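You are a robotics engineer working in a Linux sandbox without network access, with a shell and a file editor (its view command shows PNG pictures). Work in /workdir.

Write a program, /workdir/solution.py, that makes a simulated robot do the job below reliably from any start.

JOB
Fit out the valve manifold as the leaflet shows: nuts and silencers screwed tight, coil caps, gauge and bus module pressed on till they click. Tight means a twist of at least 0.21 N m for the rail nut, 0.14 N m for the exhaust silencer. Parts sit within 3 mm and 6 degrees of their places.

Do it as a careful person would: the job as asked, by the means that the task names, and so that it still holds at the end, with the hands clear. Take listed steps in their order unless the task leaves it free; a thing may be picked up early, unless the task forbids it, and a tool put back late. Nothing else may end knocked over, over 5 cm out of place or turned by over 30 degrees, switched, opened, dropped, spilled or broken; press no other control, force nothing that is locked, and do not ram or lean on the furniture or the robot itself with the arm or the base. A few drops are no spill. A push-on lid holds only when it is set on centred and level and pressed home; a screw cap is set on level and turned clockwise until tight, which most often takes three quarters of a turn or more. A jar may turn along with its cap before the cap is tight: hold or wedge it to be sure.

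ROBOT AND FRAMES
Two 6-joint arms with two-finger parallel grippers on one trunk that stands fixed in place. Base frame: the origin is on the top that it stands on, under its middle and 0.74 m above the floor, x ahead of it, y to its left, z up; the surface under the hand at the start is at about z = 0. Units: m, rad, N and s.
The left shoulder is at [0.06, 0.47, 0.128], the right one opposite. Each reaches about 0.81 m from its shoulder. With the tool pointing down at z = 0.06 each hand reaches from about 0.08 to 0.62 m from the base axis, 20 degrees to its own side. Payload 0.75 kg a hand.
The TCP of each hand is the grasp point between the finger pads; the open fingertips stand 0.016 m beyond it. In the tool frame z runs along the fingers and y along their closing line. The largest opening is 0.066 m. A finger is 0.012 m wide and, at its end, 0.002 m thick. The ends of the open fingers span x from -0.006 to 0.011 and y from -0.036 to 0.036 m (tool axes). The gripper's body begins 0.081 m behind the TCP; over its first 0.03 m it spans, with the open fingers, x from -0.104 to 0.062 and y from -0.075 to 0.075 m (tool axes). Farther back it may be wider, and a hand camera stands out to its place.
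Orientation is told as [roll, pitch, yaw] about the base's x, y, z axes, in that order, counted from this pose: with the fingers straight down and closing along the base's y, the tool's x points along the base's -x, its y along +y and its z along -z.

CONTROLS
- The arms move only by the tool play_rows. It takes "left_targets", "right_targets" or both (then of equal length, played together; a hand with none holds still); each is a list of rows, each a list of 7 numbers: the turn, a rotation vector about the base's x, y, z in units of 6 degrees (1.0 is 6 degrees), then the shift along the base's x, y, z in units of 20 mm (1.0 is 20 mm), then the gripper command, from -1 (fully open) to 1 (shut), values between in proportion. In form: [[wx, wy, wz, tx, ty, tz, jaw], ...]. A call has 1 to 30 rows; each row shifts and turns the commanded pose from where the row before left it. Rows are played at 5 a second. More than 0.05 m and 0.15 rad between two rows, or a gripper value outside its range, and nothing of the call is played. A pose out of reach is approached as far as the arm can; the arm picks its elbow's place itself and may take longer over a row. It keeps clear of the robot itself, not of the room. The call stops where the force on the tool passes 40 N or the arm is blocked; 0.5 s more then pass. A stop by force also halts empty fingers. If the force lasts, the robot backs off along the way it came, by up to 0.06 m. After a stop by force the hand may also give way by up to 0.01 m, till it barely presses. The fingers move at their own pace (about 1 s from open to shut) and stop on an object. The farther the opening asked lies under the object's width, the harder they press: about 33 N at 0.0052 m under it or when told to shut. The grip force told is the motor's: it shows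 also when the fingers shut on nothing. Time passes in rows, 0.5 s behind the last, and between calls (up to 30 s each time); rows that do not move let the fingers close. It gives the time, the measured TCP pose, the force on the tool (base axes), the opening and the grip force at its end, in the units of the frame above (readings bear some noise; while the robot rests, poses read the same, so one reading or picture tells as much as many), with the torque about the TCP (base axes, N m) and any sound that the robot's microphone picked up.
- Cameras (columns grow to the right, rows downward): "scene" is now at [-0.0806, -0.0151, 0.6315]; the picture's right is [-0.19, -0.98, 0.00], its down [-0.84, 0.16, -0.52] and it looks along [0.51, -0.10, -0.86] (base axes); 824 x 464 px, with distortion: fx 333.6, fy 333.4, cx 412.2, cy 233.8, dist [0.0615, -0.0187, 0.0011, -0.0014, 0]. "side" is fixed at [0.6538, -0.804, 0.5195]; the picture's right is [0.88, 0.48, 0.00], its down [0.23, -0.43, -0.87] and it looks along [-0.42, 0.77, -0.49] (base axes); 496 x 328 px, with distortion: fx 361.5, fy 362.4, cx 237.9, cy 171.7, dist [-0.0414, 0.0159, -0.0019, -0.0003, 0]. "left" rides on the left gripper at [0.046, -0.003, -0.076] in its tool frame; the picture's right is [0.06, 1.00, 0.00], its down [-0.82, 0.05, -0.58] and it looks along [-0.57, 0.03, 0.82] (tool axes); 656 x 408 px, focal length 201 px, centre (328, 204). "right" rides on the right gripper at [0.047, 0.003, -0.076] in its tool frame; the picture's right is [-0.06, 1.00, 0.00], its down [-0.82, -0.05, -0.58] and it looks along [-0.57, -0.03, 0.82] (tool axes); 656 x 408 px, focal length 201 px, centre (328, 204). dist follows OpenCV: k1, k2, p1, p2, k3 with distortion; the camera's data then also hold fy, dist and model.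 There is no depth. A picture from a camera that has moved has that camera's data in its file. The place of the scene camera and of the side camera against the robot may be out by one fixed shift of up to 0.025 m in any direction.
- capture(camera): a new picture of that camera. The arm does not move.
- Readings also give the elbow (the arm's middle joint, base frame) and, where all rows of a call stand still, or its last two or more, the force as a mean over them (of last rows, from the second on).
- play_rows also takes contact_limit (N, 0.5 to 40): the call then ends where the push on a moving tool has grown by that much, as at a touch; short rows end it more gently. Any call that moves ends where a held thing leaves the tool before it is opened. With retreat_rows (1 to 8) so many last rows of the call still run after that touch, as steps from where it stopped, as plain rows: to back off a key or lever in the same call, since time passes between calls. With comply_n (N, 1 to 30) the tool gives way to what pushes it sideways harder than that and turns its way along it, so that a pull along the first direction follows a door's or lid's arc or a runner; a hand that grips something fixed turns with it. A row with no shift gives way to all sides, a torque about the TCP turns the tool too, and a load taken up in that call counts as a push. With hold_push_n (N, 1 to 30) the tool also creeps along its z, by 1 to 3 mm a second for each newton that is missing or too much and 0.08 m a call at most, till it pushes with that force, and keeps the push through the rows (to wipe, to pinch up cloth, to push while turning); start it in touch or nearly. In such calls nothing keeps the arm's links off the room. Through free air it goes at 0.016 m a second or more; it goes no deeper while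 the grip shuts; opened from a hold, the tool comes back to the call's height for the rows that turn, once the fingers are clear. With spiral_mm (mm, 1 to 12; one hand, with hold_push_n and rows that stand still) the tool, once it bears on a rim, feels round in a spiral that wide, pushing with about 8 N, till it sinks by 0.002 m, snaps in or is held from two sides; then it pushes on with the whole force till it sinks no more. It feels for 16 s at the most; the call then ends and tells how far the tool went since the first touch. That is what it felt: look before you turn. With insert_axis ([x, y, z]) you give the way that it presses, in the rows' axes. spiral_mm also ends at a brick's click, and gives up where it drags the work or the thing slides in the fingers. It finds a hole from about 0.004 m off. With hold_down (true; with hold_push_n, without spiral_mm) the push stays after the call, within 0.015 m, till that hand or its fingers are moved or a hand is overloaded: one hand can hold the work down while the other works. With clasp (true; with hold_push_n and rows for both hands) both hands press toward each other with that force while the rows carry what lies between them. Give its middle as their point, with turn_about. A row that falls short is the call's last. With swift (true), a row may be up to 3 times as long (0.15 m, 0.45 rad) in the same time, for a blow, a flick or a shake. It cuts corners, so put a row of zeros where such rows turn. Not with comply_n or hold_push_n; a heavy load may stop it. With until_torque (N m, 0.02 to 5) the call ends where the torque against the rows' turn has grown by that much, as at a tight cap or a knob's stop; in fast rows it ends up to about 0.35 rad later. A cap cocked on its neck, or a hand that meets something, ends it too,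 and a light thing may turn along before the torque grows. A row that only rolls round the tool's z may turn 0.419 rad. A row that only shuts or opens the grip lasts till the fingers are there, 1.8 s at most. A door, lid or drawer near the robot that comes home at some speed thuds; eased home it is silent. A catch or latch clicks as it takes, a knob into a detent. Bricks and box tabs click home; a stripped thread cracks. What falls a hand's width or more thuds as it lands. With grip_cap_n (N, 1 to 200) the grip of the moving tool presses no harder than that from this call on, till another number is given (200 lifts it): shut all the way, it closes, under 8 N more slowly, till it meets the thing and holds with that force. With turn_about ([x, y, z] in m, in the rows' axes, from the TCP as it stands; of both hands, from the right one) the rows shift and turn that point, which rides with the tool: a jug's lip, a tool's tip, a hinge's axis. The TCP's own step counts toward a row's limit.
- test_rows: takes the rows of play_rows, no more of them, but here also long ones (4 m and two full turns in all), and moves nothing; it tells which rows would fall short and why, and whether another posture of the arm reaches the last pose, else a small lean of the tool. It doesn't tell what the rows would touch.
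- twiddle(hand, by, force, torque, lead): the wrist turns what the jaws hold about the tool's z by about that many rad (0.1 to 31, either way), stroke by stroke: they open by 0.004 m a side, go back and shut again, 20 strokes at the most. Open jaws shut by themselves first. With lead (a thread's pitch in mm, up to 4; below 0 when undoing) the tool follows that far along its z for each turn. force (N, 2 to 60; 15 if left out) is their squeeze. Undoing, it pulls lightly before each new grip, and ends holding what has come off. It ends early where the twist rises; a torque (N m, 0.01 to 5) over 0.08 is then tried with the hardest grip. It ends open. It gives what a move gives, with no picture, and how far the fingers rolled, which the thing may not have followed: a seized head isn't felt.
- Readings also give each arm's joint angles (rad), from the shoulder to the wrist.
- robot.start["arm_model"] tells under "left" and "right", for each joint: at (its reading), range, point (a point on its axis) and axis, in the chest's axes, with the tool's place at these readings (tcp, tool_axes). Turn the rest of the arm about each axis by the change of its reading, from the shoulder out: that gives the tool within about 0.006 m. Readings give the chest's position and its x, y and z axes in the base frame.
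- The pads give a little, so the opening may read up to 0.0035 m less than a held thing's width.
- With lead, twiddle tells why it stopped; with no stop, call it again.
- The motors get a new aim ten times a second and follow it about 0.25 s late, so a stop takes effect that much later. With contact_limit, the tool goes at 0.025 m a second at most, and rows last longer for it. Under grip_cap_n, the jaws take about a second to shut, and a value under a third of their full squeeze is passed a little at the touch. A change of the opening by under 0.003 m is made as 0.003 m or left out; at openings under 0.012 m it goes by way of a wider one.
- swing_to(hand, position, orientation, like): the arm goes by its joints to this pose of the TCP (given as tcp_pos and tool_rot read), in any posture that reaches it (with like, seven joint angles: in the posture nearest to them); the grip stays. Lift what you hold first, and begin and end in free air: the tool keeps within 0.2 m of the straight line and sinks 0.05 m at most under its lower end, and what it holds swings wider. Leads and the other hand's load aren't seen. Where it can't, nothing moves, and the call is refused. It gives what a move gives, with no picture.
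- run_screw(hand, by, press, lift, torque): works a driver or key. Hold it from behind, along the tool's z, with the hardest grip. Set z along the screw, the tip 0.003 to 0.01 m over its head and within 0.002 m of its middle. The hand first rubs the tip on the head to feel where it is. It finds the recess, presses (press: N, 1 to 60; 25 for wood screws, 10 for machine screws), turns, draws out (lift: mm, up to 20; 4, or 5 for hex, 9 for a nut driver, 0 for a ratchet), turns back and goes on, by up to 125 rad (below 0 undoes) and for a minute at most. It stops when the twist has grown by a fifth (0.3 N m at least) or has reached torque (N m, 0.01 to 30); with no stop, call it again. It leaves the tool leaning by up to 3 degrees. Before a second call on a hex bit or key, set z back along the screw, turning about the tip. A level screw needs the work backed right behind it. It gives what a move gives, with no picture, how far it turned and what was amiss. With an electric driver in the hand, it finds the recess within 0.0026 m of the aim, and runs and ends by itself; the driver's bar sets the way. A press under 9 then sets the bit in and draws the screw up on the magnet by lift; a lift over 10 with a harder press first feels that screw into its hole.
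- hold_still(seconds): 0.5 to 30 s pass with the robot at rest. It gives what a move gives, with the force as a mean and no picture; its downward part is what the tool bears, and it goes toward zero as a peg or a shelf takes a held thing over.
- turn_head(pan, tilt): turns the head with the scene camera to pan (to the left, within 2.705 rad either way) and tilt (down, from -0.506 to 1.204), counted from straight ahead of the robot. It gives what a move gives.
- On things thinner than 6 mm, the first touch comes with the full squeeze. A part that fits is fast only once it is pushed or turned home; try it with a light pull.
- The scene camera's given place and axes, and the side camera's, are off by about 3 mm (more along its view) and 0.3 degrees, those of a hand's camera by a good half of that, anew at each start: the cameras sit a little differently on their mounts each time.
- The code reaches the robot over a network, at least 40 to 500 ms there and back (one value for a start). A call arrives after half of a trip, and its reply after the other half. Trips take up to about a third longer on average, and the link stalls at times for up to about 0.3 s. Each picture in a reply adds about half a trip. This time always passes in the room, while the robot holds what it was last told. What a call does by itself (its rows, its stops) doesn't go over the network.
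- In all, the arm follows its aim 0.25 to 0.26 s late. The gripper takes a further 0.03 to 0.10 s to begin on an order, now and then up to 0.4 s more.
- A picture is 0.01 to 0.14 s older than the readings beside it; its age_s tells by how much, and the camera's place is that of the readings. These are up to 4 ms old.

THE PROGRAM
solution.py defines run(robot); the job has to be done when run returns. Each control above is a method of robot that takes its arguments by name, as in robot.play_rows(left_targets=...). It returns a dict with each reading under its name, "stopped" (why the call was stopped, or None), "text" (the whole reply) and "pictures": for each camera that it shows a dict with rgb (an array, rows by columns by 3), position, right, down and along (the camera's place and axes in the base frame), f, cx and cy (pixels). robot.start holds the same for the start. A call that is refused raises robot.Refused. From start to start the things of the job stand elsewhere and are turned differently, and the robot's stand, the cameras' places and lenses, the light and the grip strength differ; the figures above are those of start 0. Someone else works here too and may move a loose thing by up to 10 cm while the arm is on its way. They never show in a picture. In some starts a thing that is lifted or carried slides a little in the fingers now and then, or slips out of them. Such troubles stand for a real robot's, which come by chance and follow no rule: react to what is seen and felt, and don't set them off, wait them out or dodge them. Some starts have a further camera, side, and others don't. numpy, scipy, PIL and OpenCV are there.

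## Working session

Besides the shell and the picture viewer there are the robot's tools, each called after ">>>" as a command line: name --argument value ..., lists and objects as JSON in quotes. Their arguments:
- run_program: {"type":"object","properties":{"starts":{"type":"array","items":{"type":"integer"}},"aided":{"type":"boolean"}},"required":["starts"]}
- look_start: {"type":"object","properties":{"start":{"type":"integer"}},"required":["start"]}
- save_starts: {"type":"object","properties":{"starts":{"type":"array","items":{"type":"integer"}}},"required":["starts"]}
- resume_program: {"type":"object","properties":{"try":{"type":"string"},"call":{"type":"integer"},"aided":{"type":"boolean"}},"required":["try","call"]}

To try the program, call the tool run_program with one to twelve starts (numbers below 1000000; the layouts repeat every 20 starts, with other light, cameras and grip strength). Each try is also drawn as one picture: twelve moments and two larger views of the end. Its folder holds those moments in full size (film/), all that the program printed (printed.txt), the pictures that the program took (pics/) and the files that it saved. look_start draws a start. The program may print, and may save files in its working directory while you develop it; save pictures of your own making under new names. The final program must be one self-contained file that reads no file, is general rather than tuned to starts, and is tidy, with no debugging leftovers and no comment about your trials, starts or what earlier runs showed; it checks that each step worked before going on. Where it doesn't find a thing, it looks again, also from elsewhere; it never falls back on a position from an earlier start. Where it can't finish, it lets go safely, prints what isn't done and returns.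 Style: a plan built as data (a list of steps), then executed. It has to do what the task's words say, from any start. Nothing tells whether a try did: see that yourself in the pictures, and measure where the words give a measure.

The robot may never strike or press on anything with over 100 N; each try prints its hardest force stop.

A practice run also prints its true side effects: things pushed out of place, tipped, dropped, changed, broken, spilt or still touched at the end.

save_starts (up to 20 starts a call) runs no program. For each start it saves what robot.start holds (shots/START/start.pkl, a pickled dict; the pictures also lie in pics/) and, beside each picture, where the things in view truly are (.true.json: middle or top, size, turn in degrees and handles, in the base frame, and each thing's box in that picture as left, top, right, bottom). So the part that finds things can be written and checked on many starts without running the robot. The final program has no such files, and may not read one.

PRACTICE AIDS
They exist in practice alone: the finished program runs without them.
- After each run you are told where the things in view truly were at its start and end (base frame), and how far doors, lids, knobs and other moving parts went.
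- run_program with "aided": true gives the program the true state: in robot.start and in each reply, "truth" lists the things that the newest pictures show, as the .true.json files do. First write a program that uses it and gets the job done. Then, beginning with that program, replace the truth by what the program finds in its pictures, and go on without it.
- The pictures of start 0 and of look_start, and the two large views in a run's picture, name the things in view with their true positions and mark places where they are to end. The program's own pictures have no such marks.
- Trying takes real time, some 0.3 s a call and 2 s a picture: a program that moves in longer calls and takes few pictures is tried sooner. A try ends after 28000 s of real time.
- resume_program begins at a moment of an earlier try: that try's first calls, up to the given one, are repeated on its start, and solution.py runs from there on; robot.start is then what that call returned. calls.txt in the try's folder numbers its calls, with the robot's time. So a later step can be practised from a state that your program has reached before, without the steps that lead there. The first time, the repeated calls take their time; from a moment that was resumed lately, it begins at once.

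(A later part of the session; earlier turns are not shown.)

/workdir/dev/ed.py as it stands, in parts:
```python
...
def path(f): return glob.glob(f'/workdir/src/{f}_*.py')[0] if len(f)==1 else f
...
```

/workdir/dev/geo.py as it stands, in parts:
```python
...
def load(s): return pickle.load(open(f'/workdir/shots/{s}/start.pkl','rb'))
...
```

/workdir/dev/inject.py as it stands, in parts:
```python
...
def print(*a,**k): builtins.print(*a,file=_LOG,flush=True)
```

>>> run_program --starts '[200,201,202,203,204,205,206,207,208,209,210,211]'

```text
start 200: the program ran to its end; ended at 1625 s after 1481 calls; force stops 0; side effects: none; picture: runs/031_start200/film.png
truly, at the start (base frame, m): blue valve middle [0.396, 0.154, 0.019], turned -156.0 degrees; green valve middle [0.152, 0.025, 0.019], turned 63.0 degrees; blue valve middle [0.129, 0.17, 0.019], turned -66.0 degrees; blanking plate middle [0.159, 0.34, 0.017], turned -28.0 degrees; green valve middle [0.217, 0.048, 0.019], turned -21.0 degrees; blue valve middle [0.304, 0.197, 0.019], turned -111.0 degrees; clamp rail middle [0.43, -0.164, 0.006], turned -87.0 degrees; coil cap middle [0.246, -0.396, 0.013], turned -30.0 degrees; coil cap middle [0.113, -0.357, 0.013], turned -103.0 degrees; coil cap middle [0.226, -0.224, 0.013], turned 50.0 degrees; coil cap middle [0.233, -0.034, 0.013], turned -165.0 degrees; coil cap middle [0.206, -0.398, 0.013], turned -24.0 degrees; rail nut middle [0.374, 0.228, 0.008], turned 166.0 degrees; rail nut middle [0.472, 0.067, 0.008], turned -10.0 degrees; exhaust silencer middle [0.342, -0.323, 0.024], turned -80.0 degrees; exhaust silencer middle [0.292, -0.507, 0.024], turned -31.0 degrees
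truly, at the end (base frame, m): blue valve middle [0.315, -0.185, 0.047], turned -90.0 degrees; green valve middle [0.315, -0.151, 0.047], turned -90.0 degrees; blue valve middle [0.315, -0.015, 0.047], turned -90.0 degrees; blanking plate middle [0.315, -0.117, 0.045], turned -90.0 degrees; green valve middle [0.315, -0.049, 0.047], turned -90.0 degrees; blue valve middle [0.315, -0.083, 0.047], turned -90.0 degrees; clamp rail middle [0.302, -0.1, 0.068], turned -90.0 degrees; coil cap middle [0.33, -0.083, 0.071], turned -90.0 degrees; coil cap middle [0.33, -0.185, 0.071], turned 180.0 degrees; coil cap middle [0.33, -0.015, 0.071], turned -91.0 degrees; coil cap middle [0.33, -0.049, 0.071], turned 179.0 degrees; coil cap middle [0.33, -0.151, 0.071], turned -90.0 degrees; rail nut middle [0.302, 0.022, 0.082], turned 81.0 degrees; rail nut middle [0.302, -0.222, 0.082], turned -55.0 degrees; exhaust silencer middle [0.377, -0.145, 0.043], turned -33.0 degrees; exhaust silencer middle [0.377, -0.21, 0.043], turned 174.0 degrees
The manifold is fitted out.

start 201: the program ran to its end; ended at 1347 s after 1311 calls; force stops 0; side effects: none; picture: runs/031_start201/film.png
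truly, at the start (base frame, m): blue valve middle [0.167, 0.024, 0.019], turned 86.0 degrees; green valve middle [0.293, 0.204, 0.019], turned -66.0 degrees; blue valve middle [0.17, 0.113, 0.019], turned 71.0 degrees; blanking plate middle [0.381, 0.373, 0.017], turned -33.0 degrees; green valve middle [0.438, 0.242, 0.019], turned -129.0 degrees; blue valve middle [0.257, 0.385, 0.019], turned -11.0 degrees; clamp rail middle [0.439, 0.01, 0.006], turned -90.0 degrees; coil cap middle [0.222, -0.277, 0.013], turned -168.0 degrees; coil cap middle [0.511, -0.106, 0.013], turned 15.0 degrees; coil cap middle [0.392, -0.179, 0.013], turned -168.0 degrees; coil cap middle [0.343, -0.364, 0.013], turned 95.0 degrees; coil cap middle [0.244, -0.217, 0.013], turned -163.0 degrees; rail nut middle [0.496, 0.014, 0.008], turned 37.0 degrees; rail nut middle [0.643, 0.254, 0.008], turned -145.0 degrees; exhaust silencer middle [0.205, -0.099, 0.024], turned -158.0 degrees; exhaust silencer middle [0.223, -0.348, 0.024], turned -26.0 degrees
truly, at the end (base frame, m): blue valve middle [0.315, 0.017, 0.047], turned -90.0 degrees; green valve middle [0.315, -0.051, 0.047], turned -90.0 degrees; blue valve middle [0.315, 0.085, 0.047], turned -90.0 degrees; blanking plate middle [0.315, -0.017, 0.045], turned -90.0 degrees; green valve middle [0.315, 0.051, 0.047], turned -91.0 degrees; blue valve middle [0.315, -0.085, 0.047], turned -90.0 degrees; clamp rail middle [0.302, 0.0, 0.068], turned -90.0 degrees; coil cap middle [0.33, -0.051, 0.071], turned 180.0 degrees; coil cap middle [0.33, 0.051, 0.071], turned 90.0 degrees; coil cap middle [0.33, 0.085, 0.071], turned -90.0 degrees; coil cap middle [0.33, 0.017, 0.071], turned -1.0 degrees; coil cap middle [0.33, -0.085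, 0.071], turned -90.0 degrees; rail nut middle [0.302, -0.122, 0.082], turned -63.0 degrees; rail nut middle [0.302, 0.122, 0.082], turned 142.0 degrees; exhaust silencer middle [0.377, -0.045, 0.043], turned -117.0 degrees; exhaust silencer middle [0.377, -0.11, 0.043], turned -170.0 degrees
set on green valve (station 2): the green valve is not where it was
inspect blue valve (station 1): the green valve does not sit right on station 2
The manifold is fitted out.

start 202: the program ran to its end; ended at 1402 s after 1106 calls; force stops 1, the hardest at 40 N; side effects: none; picture: runs/031_start202/film.png
truly, at the start (base frame, m): blue valve middle [0.233, 0.151, 0.019], turned -148.0 degrees; green valve middle [0.246, 0.373, 0.019], turned 130.0 degrees; blue valve middle [-0.007, 0.132, 0.019], turned -87.0 degrees; blanking plate middle [0.108, 0.174, 0.017], turned -77.0 degrees; green valve middle [0.356, 0.269, 0.019], turned -20.0 degrees; blue valve middle [0.338, 0.166, 0.019], turned -127.0 degrees; clamp rail middle [0.426, -0.08, 0.006], turned 92.0 degrees; coil cap middle [0.272, -0.236, 0.013], turned -85.0 degrees; coil cap middle [0.171, -0.096, 0.013], turned 106.0 degrees; coil cap middle [0.518, -0.361, 0.013], turned -101.0 degrees; coil cap middle [0.468, -0.114, 0.013], turned -151.0 degrees; coil cap middle [0.399, -0.245, 0.013], turned 60.0 degrees; rail nut middle [0.129, 0.025, 0.008], turned -61.0 degrees; rail nut middle [0.384, 0.092, 0.008], turned 141.0 degrees; exhaust silencer middle [0.118, -0.347, 0.024], turned 17.0 degrees; exhaust silencer middle [0.479, -0.206, 0.024], turned 72.0 degrees
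truly, at the end (base frame, m): blue valve middle [0.265, -0.135, 0.047], turned -90.0 degrees; green valve middle [0.265, -0.101, 0.047], turned -90.0 degrees; blue valve middle [0.265, -0.033, 0.047], turned -90.0 degrees; blanking plate middle [0.265, -0.067, 0.045], turned -90.0 degrees; green valve middle [0.265, 0.001, 0.047], turned -90.0 degrees; blue valve middle [0.265, 0.035, 0.047], turned -90.0 degrees; clamp rail middle [0.252, -0.05, 0.068], turned 90.0 degrees; coil cap middle [0.28, 0.001, 0.071], turned -90.0 degrees; coil cap middle [0.28, 0.035, 0.071], turned -1.0 degrees; coil cap middle [0.28, -0.033, 0.071], turned -90.0 degrees; coil cap middle [0.28, -0.135, 0.071], turned 90.0 degrees; coil cap middle [0.28, -0.101, 0.071], turned 89.0 degrees; rail nut middle [0.252, -0.172, 0.082], turned -74.0 degrees; rail nut middle [0.252, 0.072, 0.082], turned 49.0 degrees; exhaust silencer middle [0.327, -0.16, 0.043], turned -2.0 degrees; exhaust silencer middle [0.327, -0.095, 0.043], turned 128.0 degrees
The manifold is fitted out.

start 203: the program ran to its end; ended at 1485 s after 1249 calls; force stops 0; side effects: none; picture: runs/031_start203/film.png
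truly, at the start (base frame, m): blue valve middle [0.13, -0.028, 0.019], turned -140.0 degrees; green valve middle [0.47, 0.143, 0.019], turned 168.0 degrees; blue valve middle [0.31, 0.238, 0.019], turned 15.0 degrees; blanking plate middle [0.423, 0.36, 0.017], turned -79.0 degrees; green valve middle [0.251, 0.245, 0.019], turned 174.0 degrees; blue valve middle [0.416, 0.234, 0.019], turned 92.0 degrees; clamp rail middle [0.419, 0.054, 0.006], turned -93.0 degrees; coil cap middle [0.455, -0.212, 0.013], turned -100.0 degrees; coil cap middle [0.185, -0.108, 0.013], turned -1.0 degrees; coil cap middle [0.262, -0.29, 0.013], turned 60.0 degrees; coil cap middle [0.039, -0.301, 0.013], turned 127.0 degrees; coil cap middle [0.376, -0.062, 0.013], turned -123.0 degrees; rail nut middle [0.132, 0.113, 0.008], turned -173.0 degrees; rail nut middle [0.052, 0.143, 0.008], turned 33.0 degrees; exhaust silencer middle [0.122, -0.212, 0.024], turned -50.0 degrees; exhaust silencer middle [0.213, -0.328, 0.024], turned 140.0 degrees
truly, at the end (base frame, m): blue valve middle [0.265, 0.017, 0.047], turned -90.0 degrees; green valve middle [0.265, -0.051, 0.047], turned -89.0 degrees; blue valve middle [0.265, 0.085, 0.047], turned -90.0 degrees; blanking plate middle [0.265, -0.017, 0.045], turned -90.0 degrees; green valve middle [0.265, 0.051, 0.047], turned -90.0 degrees; blue valve middle [0.265, -0.085, 0.047], turned -90.0 degrees; clamp rail middle [0.252, 0.0, 0.068], turned -90.0 degrees; coil cap middle [0.28, 0.051, 0.071], turned 0.0 degrees; coil cap middle [0.28, 0.085, 0.071], turned -90.0 degrees; coil cap middle [0.28, 0.017, 0.071], turned 0.0 degrees; coil cap middle [0.28, -0.051, 0.071], turned 0.0 degrees; coil cap middle [0.28, -0.085, 0.071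], turned -89.0 degrees; rail nut middle [0.252, 0.122, 0.082], turned -167.0 degrees; rail nut middle [0.252, -0.122, 0.082], turned -46.0 degrees; exhaust silencer middle [0.327, -0.045, 0.043], turned -14.0 degrees; exhaust silencer middle [0.327, -0.11, 0.043], turned 32.0 degrees
set on blue valve (station 1): the blue valve is not where it was
The manifold is fitted out.

start 204: the program ran to its end; ended at 1564 s after 1369 calls; force stops 0; side effects: none; picture: runs/031_start204/film.png
truly, at the start (base frame, m): blue valve middle [0.18, 0.017, 0.019], turned 4.0 degrees; green valve middle [0.367, 0.278, 0.019], turned 113.0 degrees; blue valve middle [0.475, 0.245, 0.019], turned -163.0 degrees; blanking plate middle [0.504, 0.355, 0.017], turned -88.0 degrees; green valve middle [0.234, 0.217, 0.019], turned -3.0 degrees; blue valve middle [0.498, 0.12, 0.019], turned 114.0 degrees; clamp rail middle [0.443, -0.072, 0.006], turned -82.0 degrees; coil cap middle [0.464, -0.398, 0.013], turned 35.0 degrees; coil cap middle [0.232, -0.329, 0.013], turned -1.0 degrees; coil cap middle [0.247, -0.221, 0.013], turned -176.0 degrees; coil cap middle [0.371, -0.409, 0.013], turned 146.0 degrees; coil cap middle [0.194, -0.069, 0.013], turned 111.0 degrees; rail nut middle [0.124, 0.304, 0.008], turned -125.0 degrees; rail nut middle [0.319, 0.35, 0.008], turned 126.0 degrees; exhaust silencer middle [0.622, -0.284, 0.024], turned 171.0 degrees; exhaust silencer middle [0.362, -0.362, 0.024], turned 98.0 degrees
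truly, at the end (base frame, m): blue valve middle [0.315, 0.017, 0.047], turned -90.0 degrees; green valve middle [0.315, -0.051, 0.047], turned -90.0 degrees; blue valve middle [0.315, 0.085, 0.047], turned -90.0 degrees; blanking plate middle [0.315, -0.017, 0.045], turned -90.0 degrees; green valve middle [0.315, 0.051, 0.047], turned -90.0 degrees; blue valve middle [0.315, -0.085, 0.047], turned -90.0 degrees; clamp rail middle [0.302, 0.0, 0.068], turned -90.0 degrees; coil cap middle [0.33, 0.017, 0.071], turned 0.0 degrees; coil cap middle [0.33, -0.085, 0.071], turned -1.0 degrees; coil cap middle [0.33, 0.051, 0.071], turned -90.0 degrees; coil cap middle [0.33, -0.051, 0.071], turned 90.0 degrees; coil cap middle [0.33, 0.085, 0.071], turned 0.0 degrees; rail nut middle [0.302, -0.122, 0.082], turned -31.0 degrees; rail nut middle [0.302, 0.122, 0.082], turned 29.0 degrees; exhaust silencer middle [0.377, -0.11, 0.043], turned -54.0 degrees; exhaust silencer middle [0.377, -0.045, 0.043], turned 150.0 degrees
set on blue valve (station 6): the blue valve slipped out of the fingers
The manifold is fitted out.

start 205: the program ran to its end; ended at 3620 s after 3436 calls; force stops 1, the hardest at 42 N; side effects: none; picture: runs/031_start205/film.png
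truly, at the start (base frame, m): blue valve middle [0.34, 0.506, 0.019], turned 72.0 degrees; green valve middle [0.447, 0.319, 0.019], turned -45.0 degrees; blue valve middle [0.328, 0.57, 0.019], turned -154.0 degrees; blanking plate middle [0.446, 0.212, 0.017], turned 44.0 degrees; green valve middle [0.152, 0.157, 0.019], turned -60.0 degrees; blue valve middle [0.161, 0.296, 0.019], turned 98.0 degrees; clamp rail middle [0.448, 0.021, 0.006], turned -94.0 degrees; coil cap middle [0.247, -0.182, 0.013], turned -108.0 degrees; coil cap middle [0.396, -0.204, 0.013], turned -10.0 degrees; coil cap middle [0.16, -0.215, 0.013], turned 96.0 degrees; coil cap middle [0.219, -0.258, 0.013], turned 39.0 degrees; coil cap middle [0.28, -0.223, 0.013], turned -9.0 degrees; rail nut middle [0.427, 0.384, 0.008], turned -77.0 degrees; rail nut middle [0.362, 0.435, 0.008], turned 79.0 degrees; exhaust silencer middle [0.124, 0.004, 0.024], turned 136.0 degrees; exhaust silencer middle [0.385, -0.069, 0.024], turned 145.0 degrees
truly, at the end (base frame, m): blue valve middle [0.265, 0.117, 0.047], turned -90.0 degrees; green valve middle [0.265, 0.151, 0.047], turned -90.0 degrees; blue valve middle [0.265, 0.185, 0.047], turned -90.0 degrees; blanking plate middle [0.265, 0.083, 0.045], turned -90.0 degrees; green valve middle [0.265, 0.049, 0.047], turned -90.0 degrees; blue valve middle [0.265, 0.015, 0.047], turned -90.0 degrees; clamp rail middle [0.252, 0.1, 0.068], turned -90.0 degrees; coil cap middle [0.28, 0.185, 0.071], turned -90.0 degrees; coil cap middle [0.28, 0.049, 0.071], turned 90.0 degrees; coil cap middle [0.299, 0.18, 0.07], turned 0.0 degrees; coil cap middle [0.28, 0.151, 0.071], turned 90.0 degrees; coil cap middle [0.28, 0.117, 0.071], turned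 0.0 degrees; rail nut middle [0.252, 0.222, 0.082], turned -46.0 degrees; rail nut middle [0.252, -0.022, 0.082], turned 1.0 degrees; exhaust silencer middle [0.327, 0.055, 0.043], turned 34.0 degrees; exhaust silencer middle [0.327, -0.01, 0.043], turned -163.0 degrees
press on gauge (the gauge port): the gauge is not where it was
press on gauge (the gauge port): the gauge has shifted too far in the fingers
press on gauge (the gauge port): the gauge has shifted too far in the fingers
press on gauge (the gauge port): the gauge can't be gripped as planned
press on coil cap (coil 1): the coil cap does not sit right on coil 1
press on coil cap (coil 6): no coil cap was found that can be gripped
press on coil cap (coil 6): no coil cap was found that can be gripped
press on coil cap (coil 6): no coil cap was found that can be gripped
press on coil cap (coil 6): no coil cap was found that can be gripped
press on coil cap (coil 6): no coil cap was found that can be gripped
press on coil cap (coil 6): no coil cap was found that can be gripped
press on coil cap (coil 6): no coil cap was found that can be gripped
press on coil cap (coil 6): no coil cap was found that can be gripped
press on coil cap (coil 6): no coil cap was found that can be gripped
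press on coil cap (coil 6): no coil cap was found that can be gripped
Not done: press on coil cap (coil 6)

start 206: the program ran to its end; ended at 1399 s after 1152 calls; force stops 0; side effects: none; picture: runs/031_start206/film.png
truly, at the start (base frame, m): blue valve middle [0.554, 0.317, 0.019], turned -56.0 degrees; green valve middle [0.278, 0.454, 0.019], turned 82.0 degrees; blue valve middle [0.362, 0.26, 0.019], turned -87.0 degrees; blanking plate middle [0.191, 0.336, 0.017], turned -12.0 degrees; green valve middle [0.641, 0.376, 0.019], turned -91.0 degrees; blue valve middle [0.3, 0.331, 0.019], turned -66.0 degrees; clamp rail middle [0.442, -0.006, 0.006], turned -84.0 degrees; coil cap middle [0.339, -0.277, 0.013], turned 170.0 degrees; coil cap middle [0.25, -0.014, 0.013], turned 136.0 degrees; coil cap middle [0.364, -0.17, 0.013], turned -125.0 degrees; coil cap middle [0.153, -0.279, 0.013], turned 4.0 degrees; coil cap middle [0.084, -0.118, 0.013], turned -30.0 degrees; rail nut middle [0.497, 0.19, 0.008], turned -116.0 degrees; rail nut middle [0.228, 0.131, 0.008], turned -176.0 degrees; exhaust silencer middle [0.227, -0.237, 0.024], turned -75.0 degrees; exhaust silencer middle [0.183, 0.044, 0.024], turned 3.0 degrees
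truly, at the end (base frame, m): blue valve middle [0.315, -0.035, 0.047], turned -90.0 degrees; green valve middle [0.315, 0.101, 0.047], turned -90.0 degrees; blue valve middle [0.315, 0.135, 0.047], turned -90.0 degrees; blanking plate middle [0.315, 0.033, 0.045], turned -91.0 degrees; green valve middle [0.315, -0.001, 0.047], turned -90.0 degrees; blue valve middle [0.315, 0.067, 0.047], turned -90.0 degrees; clamp rail middle [0.302, 0.051, 0.068], turned -90.0 degrees; coil cap middle [0.33, 0.101, 0.071], turned -90.0 degrees; coil cap middle [0.33, -0.035, 0.071], turned -180.0 degrees; coil cap middle [0.33, -0.001, 0.071], turned -91.0 degrees; coil cap middle [0.33, 0.067, 0.071], turned -90.0 degrees; coil cap middle [0.33, 0.135, 0.071], turned -90.0 degrees; rail nut middle [0.302, -0.072, 0.082], turned 150.0 degrees; rail nut middle [0.302, 0.172, 0.082], turned 108.0 degrees; exhaust silencer middle [0.377, -0.06, 0.043], turned -17.0 degrees; exhaust silencer middle [0.377, 0.005, 0.043], turned -131.0 degrees
set on blue valve (station 3): the blue valve slipped out of the fingers
The manifold is fitted out.

start 207: the program ran to its end; ended at 1497 s after 1288 calls; force stops 0; side effects: none; picture: runs/031_start207/film.png
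truly, at the start (base frame, m): blue valve middle [0.591, 0.283, 0.019], turned 12.0 degrees; green valve middle [0.252, 0.364, 0.019], turned 145.0 degrees; blue valve middle [0.251, 0.426, 0.019], turned -82.0 degrees; blanking plate middle [0.264, 0.261, 0.017], turned 140.0 degrees; green valve middle [0.446, 0.311, 0.019], turned 139.0 degrees; blue valve middle [0.091, 0.288, 0.019], turned -153.0 degrees; clamp rail middle [0.468, 0.047, 0.006], turned -96.0 degrees; coil cap middle [0.185, -0.209, 0.013], turned 57.0 degrees; coil cap middle [0.358, -0.246, 0.013], turned 138.0 degrees; coil cap middle [0.238, -0.155, 0.013], turned 39.0 degrees; coil cap middle [0.254, -0.258, 0.013], turned -60.0 degrees; coil cap middle [0.348, -0.333, 0.013], turned -13.0 degrees; rail nut middle [0.26, 0.201, 0.008], turned -69.0 degrees; rail nut middle [0.328, 0.428, 0.008], turned 61.0 degrees; exhaust silencer middle [0.447, -0.313, 0.024], turned -77.0 degrees; exhaust silencer middle [0.238, -0.417, 0.024], turned -146.0 degrees
truly, at the end (base frame, m): blue valve middle [0.315, 0.017, 0.047], turned -90.0 degrees; green valve middle [0.315, -0.051, 0.047], turned -90.0 degrees; blue valve middle [0.315, 0.085, 0.047], turned -90.0 degrees; blanking plate middle [0.315, -0.017, 0.045], turned -90.0 degrees; green valve middle [0.315, 0.051, 0.047], turned -91.0 degrees; blue valve middle [0.315, -0.085, 0.047], turned -90.0 degrees; clamp rail middle [0.302, 0.0, 0.068], turned -90.0 degrees; coil cap middle [0.33, -0.051, 0.071], turned 90.0 degrees; coil cap middle [0.33, -0.085, 0.071], turned 179.0 degrees; coil cap middle [0.33, 0.085, 0.071], turned -90.0 degrees; coil cap middle [0.33, 0.017, 0.071], turned 179.0 degrees; coil cap middle [0.33, 0.051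, 0.071], turned 91.0 degrees; rail nut middle [0.302, 0.122, 0.082], turned -79.0 degrees; rail nut middle [0.302, -0.122, 0.082], turned 147.0 degrees; exhaust silencer middle [0.377, -0.045, 0.043], turned -17.0 degrees; exhaust silencer middle [0.377, -0.11, 0.043], turned 96.0 degrees
set on exhaust silencer (exhaust 2): the exhaust silencer slipped out of the fingers
The manifold is fitted out.

start 208: the program ran to its end; ended at 2285 s after 1674 calls; force stops 1, the hardest at 46 N; side effects: none; picture: runs/031_start208/film.png
truly, at the start (base frame, m): blue valve middle [0.343, 0.363, 0.019], turned -36.0 degrees; green valve middle [0.097, 0.315, 0.019], turned 142.0 degrees; blue valve middle [0.101, 0.091, 0.019], turned 174.0 degrees; blanking plate middle [0.093, 0.22, 0.017], turned 146.0 degrees; green valve middle [0.189, 0.042, 0.019], turned -25.0 degrees; blue valve middle [0.268, 0.191, 0.019], turned -173.0 degrees; clamp rail middle [0.515, -0.041, 0.006], turned 84.0 degrees; coil cap middle [0.183, -0.536, 0.013], turned 10.0 degrees; coil cap middle [0.436, -0.348, 0.013], turned 148.0 degrees; coil cap middle [0.306, -0.312, 0.013], turned 58.0 degrees; coil cap middle [0.191, -0.094, 0.013], turned -40.0 degrees; coil cap middle [0.318, -0.385, 0.013], turned -17.0 degrees; rail nut middle [0.433, -0.006, 0.008], turned 53.0 degrees; rail nut middle [0.517, 0.193, 0.008], turned 9.0 degrees; exhaust silencer middle [0.364, -0.602, 0.024], turned -4.0 degrees; exhaust silencer middle [0.219, -0.361, 0.024], turned -139.0 degrees
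truly, at the end (base frame, m): blue valve middle [0.315, -0.015, 0.047], turned -90.0 degrees; green valve middle [0.315, -0.151, 0.047], turned -90.0 degrees; blue valve middle [0.315, -0.083, 0.047], turned -90.0 degrees; blanking plate middle [0.315, -0.117, 0.045], turned -90.0 degrees; green valve middle [0.315, -0.049, 0.047], turned -90.0 degrees; blue valve middle [0.315, -0.185, 0.047], turned -90.0 degrees; clamp rail middle [0.302, -0.1, 0.068], turned 90.0 degrees; coil cap middle [0.33, -0.185, 0.071], turned 0.0 degrees; coil cap middle [0.33, -0.151, 0.071], turned 1.0 degrees; coil cap middle [0.33, -0.083, 0.071], turned 90.0 degrees; coil cap middle [0.33, -0.015, 0.071], turned 179.0 degrees; coil cap middle [0.33, -0.049, 0.071], turned 0.0 degrees; rail nut middle [0.302, -0.222, 0.082], turned 39.0 degrees; rail nut middle [0.302, 0.022, 0.082], turned -49.0 degrees; exhaust silencer middle [0.377, -0.145, 0.043], turned 64.0 degrees; exhaust silencer middle [0.377, -0.21, 0.043], turned -170.0 degrees
set on blue valve (station 1): the blue valve is not where it was
press on coil cap (coil 5): the right arm was stopped on its way
press on coil cap (coil 5): the coil cap does not sit right on coil 5
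The manifold is fitted out.

start 209: the program ran to its end; ended at 1565 s after 1366 calls; force stops 0; side effects: none; picture: runs/031_start209/film.png
truly, at the start (base frame, m): blue valve middle [0.588, 0.506, 0.019], turned 161.0 degrees; green valve middle [0.339, 0.313, 0.019], turned -34.0 degrees; blue valve middle [0.225, 0.539, 0.019], turned -67.0 degrees; blanking plate middle [0.489, 0.499, 0.017], turned -157.0 degrees; green valve middle [0.274, 0.314, 0.019], turned -104.0 degrees; blue valve middle [0.386, 0.421, 0.019], turned 11.0 degrees; clamp rail middle [0.49, -0.121, 0.006], turned 69.0 degrees; coil cap middle [0.437, 0.058, 0.013], turned 63.0 degrees; coil cap middle [0.235, -0.108, 0.013], turned 161.0 degrees; coil cap middle [0.18, -0.092, 0.013], turned -139.0 degrees; coil cap middle [0.324, -0.238, 0.013], turned 91.0 degrees; coil cap middle [0.079, -0.159, 0.013], turned 155.0 degrees; rail nut middle [0.45, 0.308, 0.008], turned -23.0 degrees; rail nut middle [0.146, 0.236, 0.008], turned -161.0 degrees; exhaust silencer middle [0.461, 0.187, 0.024], turned -116.0 degrees; exhaust silencer middle [0.32, -0.085, 0.024], turned 0.0 degrees
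truly, at the end (base frame, m): blue valve middle [0.315, 0.117, 0.047], turned -90.0 degrees; green valve middle [0.315, 0.049, 0.047], turned -90.0 degrees; blue valve middle [0.315, 0.015, 0.047], turned -90.0 degrees; blanking plate middle [0.315, 0.083, 0.045], turned -90.0 degrees; green valve middle [0.315, 0.151, 0.047], turned -89.0 degrees; blue valve middle [0.315, 0.185, 0.047], turned -90.0 degrees; clamp rail middle [0.302, 0.1, 0.068], turned 90.0 degrees; coil cap middle [0.33, 0.151, 0.071], turned 90.0 degrees; coil cap middle [0.33, 0.117, 0.071], turned 180.0 degrees; coil cap middle [0.33, 0.185, 0.071], turned 90.0 degrees; coil cap middle [0.33, 0.049, 0.071], turned -180.0 degrees; coil cap middle [0.33, 0.015, 0.071], turned 89.0 degrees; rail nut middle [0.302, 0.222, 0.082], turned -84.0 degrees; rail nut middle [0.302, -0.022, 0.082], turned 54.0 degrees; exhaust silencer middle [0.377, 0.055, 0.043], turned 102.0 degrees; exhaust silencer middle [0.377, -0.01, 0.043], turned 47.0 degrees
set on blue valve (station 3): the blue valve is not where it was
set on blue valve (station 3): the blue valve slipped out of the fingers
The manifold is fitted out.

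start 210: the program ran to its end; ended at 1261 s after 1119 calls; force stops 1, the hardest at 40 N; side effects: none; picture: runs/031_start210/film.png
truly, at the start (base frame, m): blue valve middle [0.163, 0.316, 0.019], turned 118.0 degrees; green valve middle [0.326, 0.318, 0.019], turned 153.0 degrees; blue valve middle [0.198, 0.184, 0.019], turned -59.0 degrees; blanking plate middle [0.386, 0.245, 0.017], turned -20.0 degrees; green valve middle [0.122, 0.066, 0.019], turned 10.0 degrees; blue valve middle [0.407, 0.313, 0.019], turned -91.0 degrees; clamp rail middle [0.422, 0.045, 0.006], turned -85.0 degrees; coil cap middle [0.38, -0.126, 0.013], turned -98.0 degrees; coil cap middle [0.118, -0.281, 0.013], turned 29.0 degrees; coil cap middle [0.418, -0.204, 0.013], turned 79.0 degrees; coil cap middle [0.216, -0.24, 0.013], turned 65.0 degrees; coil cap middle [0.185, -0.173, 0.013], turned 149.0 degrees; rail nut middle [0.137, -0.004, 0.008], turned -59.0 degrees; rail nut middle [0.123, 0.258, 0.008], turned 78.0 degrees; exhaust silencer middle [0.447, -0.151, 0.024], turned 158.0 degrees; exhaust silencer middle [0.142, -0.124, 0.024], turned -92.0 degrees
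truly, at the end (base frame, m): blue valve middle [0.265, -0.085, 0.047], turned -90.0 degrees; green valve middle [0.265, -0.051, 0.047], turned -90.0 degrees; blue valve middle [0.265, 0.017, 0.047], turned -90.0 degrees; blanking plate middle [0.265, -0.017, 0.045], turned -90.0 degrees; green valve middle [0.265, 0.051, 0.047], turned -90.0 degrees; blue valve middle [0.265, 0.085, 0.047], turned -90.0 degrees; clamp rail middle [0.252, 0.0, 0.068], turned -90.0 degrees; coil cap middle [0.28, 0.051, 0.071], turned 90.0 degrees; coil cap middle [0.28, -0.085, 0.071], turned 0.0 degrees; coil cap middle [0.28, 0.085, 0.071], turned 90.0 degrees; coil cap middle [0.28, 0.017, 0.071], turned -90.0 degrees; coil cap middle [0.28, -0.051, 0.071], turned 90.0 degrees; rail nut middle [0.252, 0.122, 0.082], turned -49.0 degrees; rail nut middle [0.252, -0.122, 0.082], turned 119.0 degrees; exhaust silencer middle [0.327, -0.045, 0.043], turned -151.0 degrees; exhaust silencer middle [0.327, -0.11, 0.043], turned 129.0 degrees
set on rail nut (stud 1): the fingers missed the rail nut
set on rail nut (stud 1): the rail nut is not where it was
The manifold is fitted out.

start 211: the program ran to its end; ended at 1543 s after 1544 calls; force stops 0; side effects: none; picture: runs/031_start211/film.png
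truly, at the start (base frame, m): blue valve middle [0.165, 0.192, 0.019], turned 126.0 degrees; green valve middle [0.214, -0.036, 0.019], turned 151.0 degrees; blue valve middle [0.261, 0.14, 0.019], turned 50.0 degrees; blanking plate middle [0.433, 0.219, 0.017], turned -9.0 degrees; green valve middle [0.199, 0.302, 0.019], turned -59.0 degrees; blue valve middle [0.175, 0.1, 0.019], turned -130.0 degrees; clamp rail middle [0.47, -0.227, 0.006], turned -82.0 degrees; coil cap middle [0.571, -0.323, 0.013], turned -161.0 degrees; coil cap middle [0.241, -0.108, 0.013], turned -118.0 degrees; coil cap middle [0.29, -0.357, 0.013], turned -26.0 degrees; coil cap middle [0.024, -0.299, 0.013], turned -96.0 degrees; coil cap middle [0.292, -0.452, 0.013], turned -38.0 degrees; rail nut middle [0.316, 0.202, 0.008], turned 29.0 degrees; rail nut middle [0.571, 0.251, 0.008], turned 59.0 degrees; exhaust silencer middle [0.464, -0.464, 0.024], turned 65.0 degrees; exhaust silencer middle [0.228, -0.402, 0.024], turned -126.0 degrees
truly, at the end (base frame, m): blue valve middle [0.315, -0.185, 0.047], turned -90.0 degrees; green valve middle [0.315, -0.049, 0.047], turned -90.0 degrees; blue valve middle [0.315, -0.015, 0.047], turned -90.0 degrees; blanking plate middle [0.315, -0.117, 0.045], turned -90.0 degrees; green valve middle [0.315, -0.151, 0.047], turned -90.0 degrees; blue valve middle [0.315, -0.083, 0.047], turned -90.0 degrees; clamp rail middle [0.302, -0.1, 0.068], turned -90.0 degrees; coil cap middle [0.33, -0.083, 0.071], turned -89.0 degrees; coil cap middle [0.33, -0.185, 0.071], turned -91.0 degrees; coil cap middle [0.33, -0.015, 0.071], turned 0.0 degrees; coil cap middle [0.33, -0.151, 0.071], turned -180.0 degrees; coil cap middle [0.33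, -0.049, 0.071], turned -91.0 degrees; rail nut middle [0.302, 0.022, 0.082], turned -55.0 degrees; rail nut middle [0.302, -0.222, 0.082], turned 133.0 degrees; exhaust silencer middle [0.377, -0.145, 0.043], turned 93.0 degrees; exhaust silencer middle [0.377, -0.21, 0.043], turned -104.0 degrees
The manifold is fitted out.
```

```bash
cd /workdir; ls runs/031_start205 runs/031_start205/film; ls runs/031_start205/pics | wc -l; ls runs/031_start205/pics | head -5; sed -n '1,3p' runs/031_start205/calls.txt | cut -c1-300; grep -n "snap\|stopped" runs/031_start205/calls.txt | cut -c1-200 | tail -30; du -sh runs; df -h . | tail -1
```

```text
runs/031_start205:
calls.txt
film
film.png
pics
printed.txt
solution.py

runs/031_start205/film:
00_0s.png
01_102s.png
02_245s.png
03_578s.png
04_890s.png
05_1363s.png
06_1868s.png
07_2113s.png
08_2405s.png
09_2692s.png
10_3110s.png
11_3620s.png
1208
000_left.json
000_left.png
000_right.json
000_right.png
000_scene.json
1 2.2 s play_rows
2 3.0 s swing_to
3 6.7 s play_rows
19G	runs
/dev/vda        252G   21G   61G  25% /
```

View /workdir/runs/031_start205/film.png

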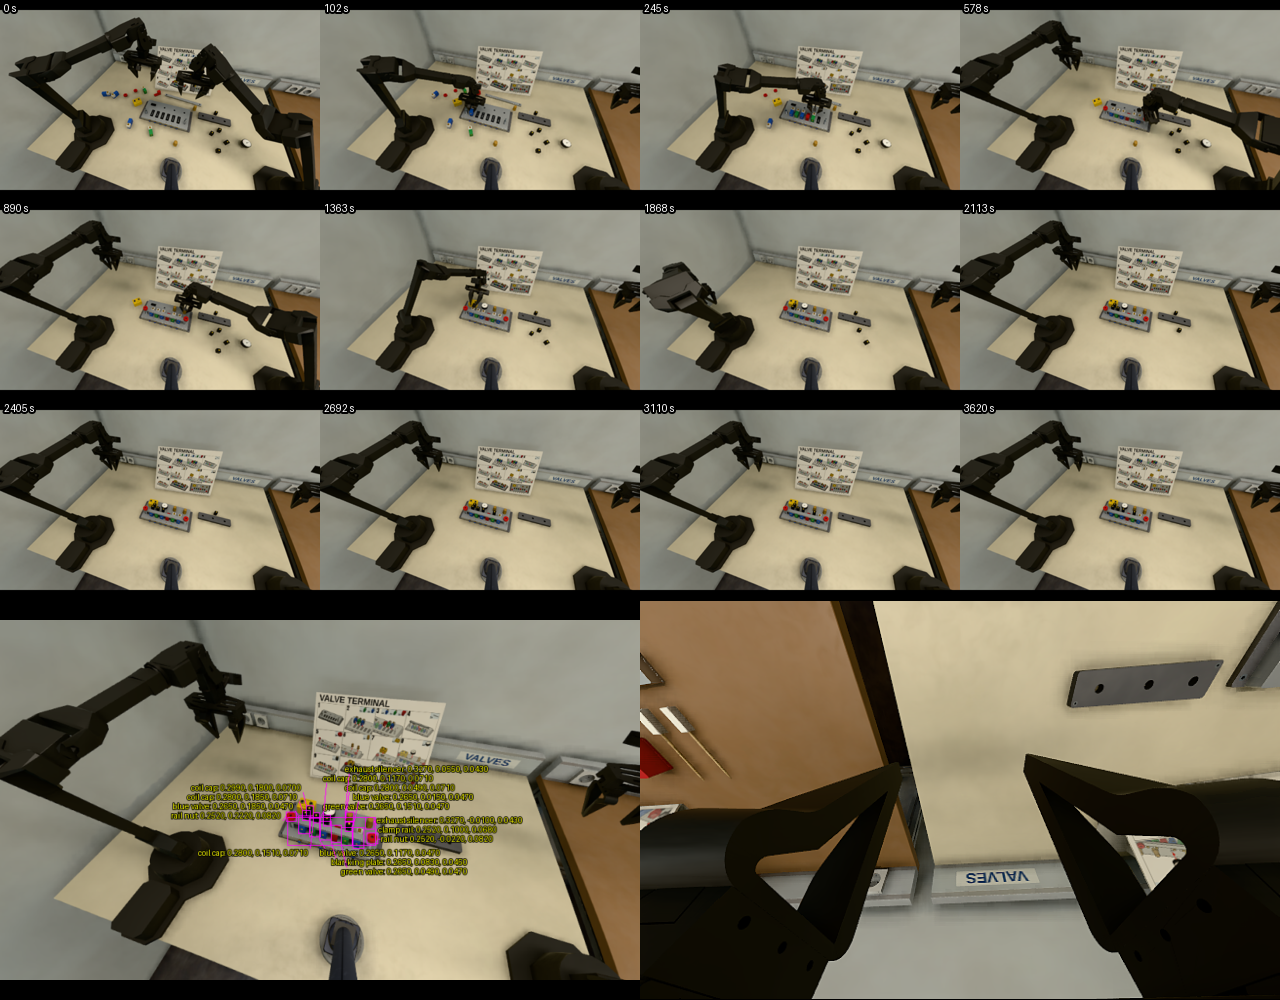

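```bash
cd /workdir && awk '$2>1250 && $2<1800 && /capture/' runs/031_start205/calls.txt | wc -l; sed -n '1100,1110p' runs/031_start205/calls.txt; ls runs/031_start205/pics | sed -n '400,410p'; cat runs/031_start205/pics/$(ls runs/031_start205/pics | grep json | sed -n 200p); cat mont.py; cat crop.py | head -30
```

```text
98
1100 1056.7 s test_rows
1101 1056.8 s test_rows
1102 1056.9 s test_rows
1103 1057.0 s test_rows
1104 1057.2 s test_rows
1105 1057.3 s test_rows
1106 1057.4 s test_rows
1107 1057.5 s test_rows
1108 1057.7 s test_rows
1109 1057.8 s test_rows
1110 1057.9 s test_rows
2226_right.png
2229_right.json
2229_right.png
222_left.json
222_left.png
2232_right.json
2232_right.png
2235_right.json
2235_right.png
2238_right.json
2238_right.png
{"position": [0.3485, -0.0656, 0.2183], "right": [-0.0678, -0.9959, 0.0591], "down": [-0.819, 0.0894, 0.5668], "along": [-0.5698, -0.01, -0.8217], "f": 200.7, "cx": 328.0, "cy": 204.0, "age_s": 0.053}import cv2,sys,numpy as np
def mont(ims,cols):
    h=max(i.shape[0] for i in ims); w=max(i.shape[1] for i in ims)
    rows=(len(ims)+cols-1)//cols
    o=np.zeros((h*rows,w*cols,3),np.uint8)
    for k,i in enumerate(ims):
        r,c=divmod(k,cols); o[r*h:r*h+i.shape[0],c*w:c*w+i.shape[1]]=i
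    return o
if __name__=='__main__':
    out,cols,sc=sys.argv[1],int(sys.argv[2]),float(sys.argv[3])
    ims=[]
    for f in sys.argv[4:]:
        i=cv2.imread(f); i=cv2.resize(i,None,fx=sc,fy=sc,interpolation=cv2.INTER_CUBIC if sc>1 else cv2.INTER_AREA)
        cv2.putText(i,'/'.join(f.split('/')[-3:]),(3,12),0,0.4,(0,255,255),1); ims.append(i)
    cv2.imwrite(out,mont(ims,cols))
import cv2,sys,numpy as np
from mont import mont
# usage: out cols scale rot(0/1) file:x0,y0,x1,y1 ...
out,cols,sc,rot=sys.argv[1],int(sys.argv[2]),float(sys.argv[3]),int(sys.argv[4])
ims=[];box=None
for a in sys.argv[5:]:
    if ':' in a: f,b=a.split(':'); box=list(map(int,b.split(',')))
    else: f=a
    i=cv2.imread(f)[box[1]:box[3],box[0]:box[2]]
    i=cv2.resize(i,None,fx=sc,fy=sc,interpolation=cv2.INTER_CUBIC)
    if rot: i=i[::-1,::-1].copy()
    cv2.putText(i,f.split('/')[-1],(3,12),0,0.4,(255,0,255),1); ims.append(i)
cv2.imwrite(out,mont(ims,cols))
```

```bash
cd /workdir && cat > dev/pl.py <<'EOF'
# pl.py START t0 t1 : list pictures of an untraced run with camera positions
import sys,glob,json,os
d=sorted(glob.glob(f'/workdir/runs/*_start{sys.argv[1]}'))[-1]
t0,t1=float(sys.argv[2]),float(sys.argv[3])
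out=[]
for l in open(d+'/calls.txt'):
    p=l.split()
    if p[3]=='capture' and t0<float(p[1])<t1:
        for f in glob.glob(f'{d}/pics/{int(p[0]):03d}_*.json'):
            j=json.load(open(f))
            out.append(f"{os.path.basename(f)[:-5]}@{float(p[1]):.0f} "+",".join(f"{x*1000:.0f}" for x in j['position']))
print(" | ".join(out))
EOF
python dev/pl.py 205 1030 1600
```

```text
1577_right@1241 442,-387,126 | 1590_right@1269 398,-350,167 | 1600_right@1281 372,-217,73 | 1602_right@1282 372,-223,67 | 1608_right@1287 372,-222,58 | 1613_right@1291 371,-222,71 | 1625_right@1308 370,-222,72 | 1627_right@1310 370,-222,70 | 1629_right@1311 371,-220,69 | 1650_left@1333 311,-52,127 | 1662_left@1349 346,203,114 | 1686_left@1370 368,139,157 | 1690_left@1379 370,140,146 | 1711_left@1406 144,-126,109 | 1723_left@1422 384,188,89 | 1746_left@1456 317,193,238 | 1751_scene@1463 -73,27,643 | 1767_left@1482 96,155,228 | 1778_left@1498 322,463,224 | 1798_right@1514 68,-84,217 | 1814_left@1527 242,613,222 | 1830_left@1543 415,568,224 | 1846_right@1561 148,-249,173
```

```bash
cd /workdir && ls runs/031_start205/pics | grep json | sed 's/.json//' | sort -n | awk -F_ '$1>1150 && $1<1800' | tr '\n' ' '; echo; awk '$1>1150 && $1<1800 && /capture/{printf "%s@%d ", $1,$2}' runs/031_start205/calls.txt
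```

```text
1297_right 1319_right 1323_right 1325_right 1327_right 1335_right 1547_right 1573_right 1575_right 1577_right 1585_right 1590_right 1592_right 1600_right 1602_right 1604_right 1608_right 1611_right 1613_right 1615_right 1619_right 1622_right 1625_right 1627_right 1629_right 1637_right 1639_right 1644_right 1650_left 1658_left 1660_left 1662_left 1668_left 1673_left 1678_left 1686_left 1688_left 1690_left 1701_left 1711_left 1720_left 1723_left 1725_left 1733_left 1742_left 1746_left 1748_left 1751_scene 1752_side 1755_left 1758_left 1761_left 1764_left 1767_left 1770_left 1773_left 1778_left 1785_right 1792_left 1798_right 
1240@1081 1262@1097 1265@1105 1267@1106 1269@1107 1277@1114 1489@1149 1514@1165 1516@1166 1518@1167 1526@1174 1531@1184 1533@1186 1541@1197 1543@1199 1545@1201 1549@1204 1552@1206 1554@1207 1556@1208 1560@1211 1562@1228 1565@1231 1567@1233 1569@1234 1577@1240 1579@1252 1584@1257 1590@1269 1598@1279 1600@1280 1602@1281 1608@1286 1613@1290 1617@1296 1625@1308 1627@1309 1629@1310 1640@1320 1650@1332 1659@1345 1662@1348 1664@1349 1672@1356 1680@1363 1684@1369 1686@1370 1689@1377 1690@1378 1693@1382 1696@1385 1699@1389 1702@1393 1705@1397 1708@1402 1711@1405 1716@1410 1723@1421 1730@1431 1736@1441 1741@1448 1746@1455 1751@1463 1756@1469 1763@1477 1767@1481 1772@1489 1775@1493 1778@1497 1783@1502 1787@1507 1798@1513 
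```

```bash
cd /workdir && P=runs/031_start205/pics; for n in $(ls $P | grep json | sed 's/.json//' | sort -n | awk -F_ '$1>1540 && $1<1930'); do python -c "
import json;j=json.load(open('$P/$n.json'));print('$n',','.join('%.0f'%(x*1000) for x in j['position']),end=' | ')"; done
```

```text
1547_right 159,-90,96 | 1573_right 438,-384,135 | 1575_right 442,-387,130 | 1577_right 442,-387,126 | 1585_right 442,-386,164 | 1590_right 398,-350,167 | 1592_right 404,-357,166 | 1600_right 372,-217,73 | 1602_right 372,-223,67 | 1604_right 371,-223,63 | 1608_right 372,-222,58 | 1611_right 370,-224,73 | 1613_right 371,-222,71 | 1615_right 370,-222,63 | 1619_right 371,-219,58 | 1622_right 365,-222,54 | 1625_right 370,-222,72 | 1627_right 370,-222,70 | 1629_right 371,-220,69 | 1637_right 372,-218,65 | 1639_right 367,-222,57 | 1644_right 366,-224,100 | 1650_left 311,-52,127 | 1658_left 344,202,125 | 1660_left 345,203,119 | 1662_left 346,203,114 | 1668_left 346,203,100 | 1673_left 345,204,146 | 1678_left 289,152,174 | 1686_left 368,139,157 | 1688_left 369,140,150 | 1690_left 370,140,146 | 1701_left 371,140,131 | 1711_left 144,-126,109 | 1720_left 367,187,137 | 1723_left 384,188,89 | 1725_left 383,187,86 | 1733_left 382,188,74 | 1742_left 381,186,121 | 1746_left 317,193,238 | 1748_left 332,196,227 | 1751_scene -73,27,643 | 1752_side 181,-808,389 | 1755_left 275,377,180 | 1758_left 244,296,226 | 1761_left 256,148,227 | 1764_left 103,257,233 | 1767_left 96,155,228 | 1770_left 463,318,224 | 1773_left 435,196,208 | 1778_left 322,463,224 | 1785_right 242,-61,218 | 1792_left 166,287,184 | 1798_right 68,-84,217 | 1803_left 412,428,225 | 1809_right 381,-88,208 | 1814_left 242,613,222 | 1819_right 243,-210,216 | 1826_left 77,632,222 | 1830_left 415,568,224 | 1835_right 79,-184,217 | 1838_right 427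,-247,221 | 1841_right 243,-400,220 | 1846_right 148,-249,173 | 1850_right 438,-339,218 | 1861_right 210,-171,149 | 1874_right 77,-5,112 | 1877_right 74,-6,105 | 1881_right 74,-6,100 | 1889_right 74,-4,137 | 1894_left 261,384,226 | 1897_scene -73,27,643 | 1898_side 181,-808,389 | 1901_left 276,380,179 | 1906_left 323,463,224 | 1910_left 296,315,224 | 1913_left 498,468,223 | 1916_left 514,295,224 | 1921_left 233,355,179 | 1926_left 335,554,226 | 
```

```bash
cd /workdir && P=runs/031_start205/pics; python mont.py v/a.png 3 0.66 $P/1711_left.png $P/1720_left.png $P/1723_left.png $P/1725_left.png $P/1733_left.png $P/1742_left.png $P/1746_left.png $P/1748_left.png $P/1761_left.png
```

```text
(no output)
```

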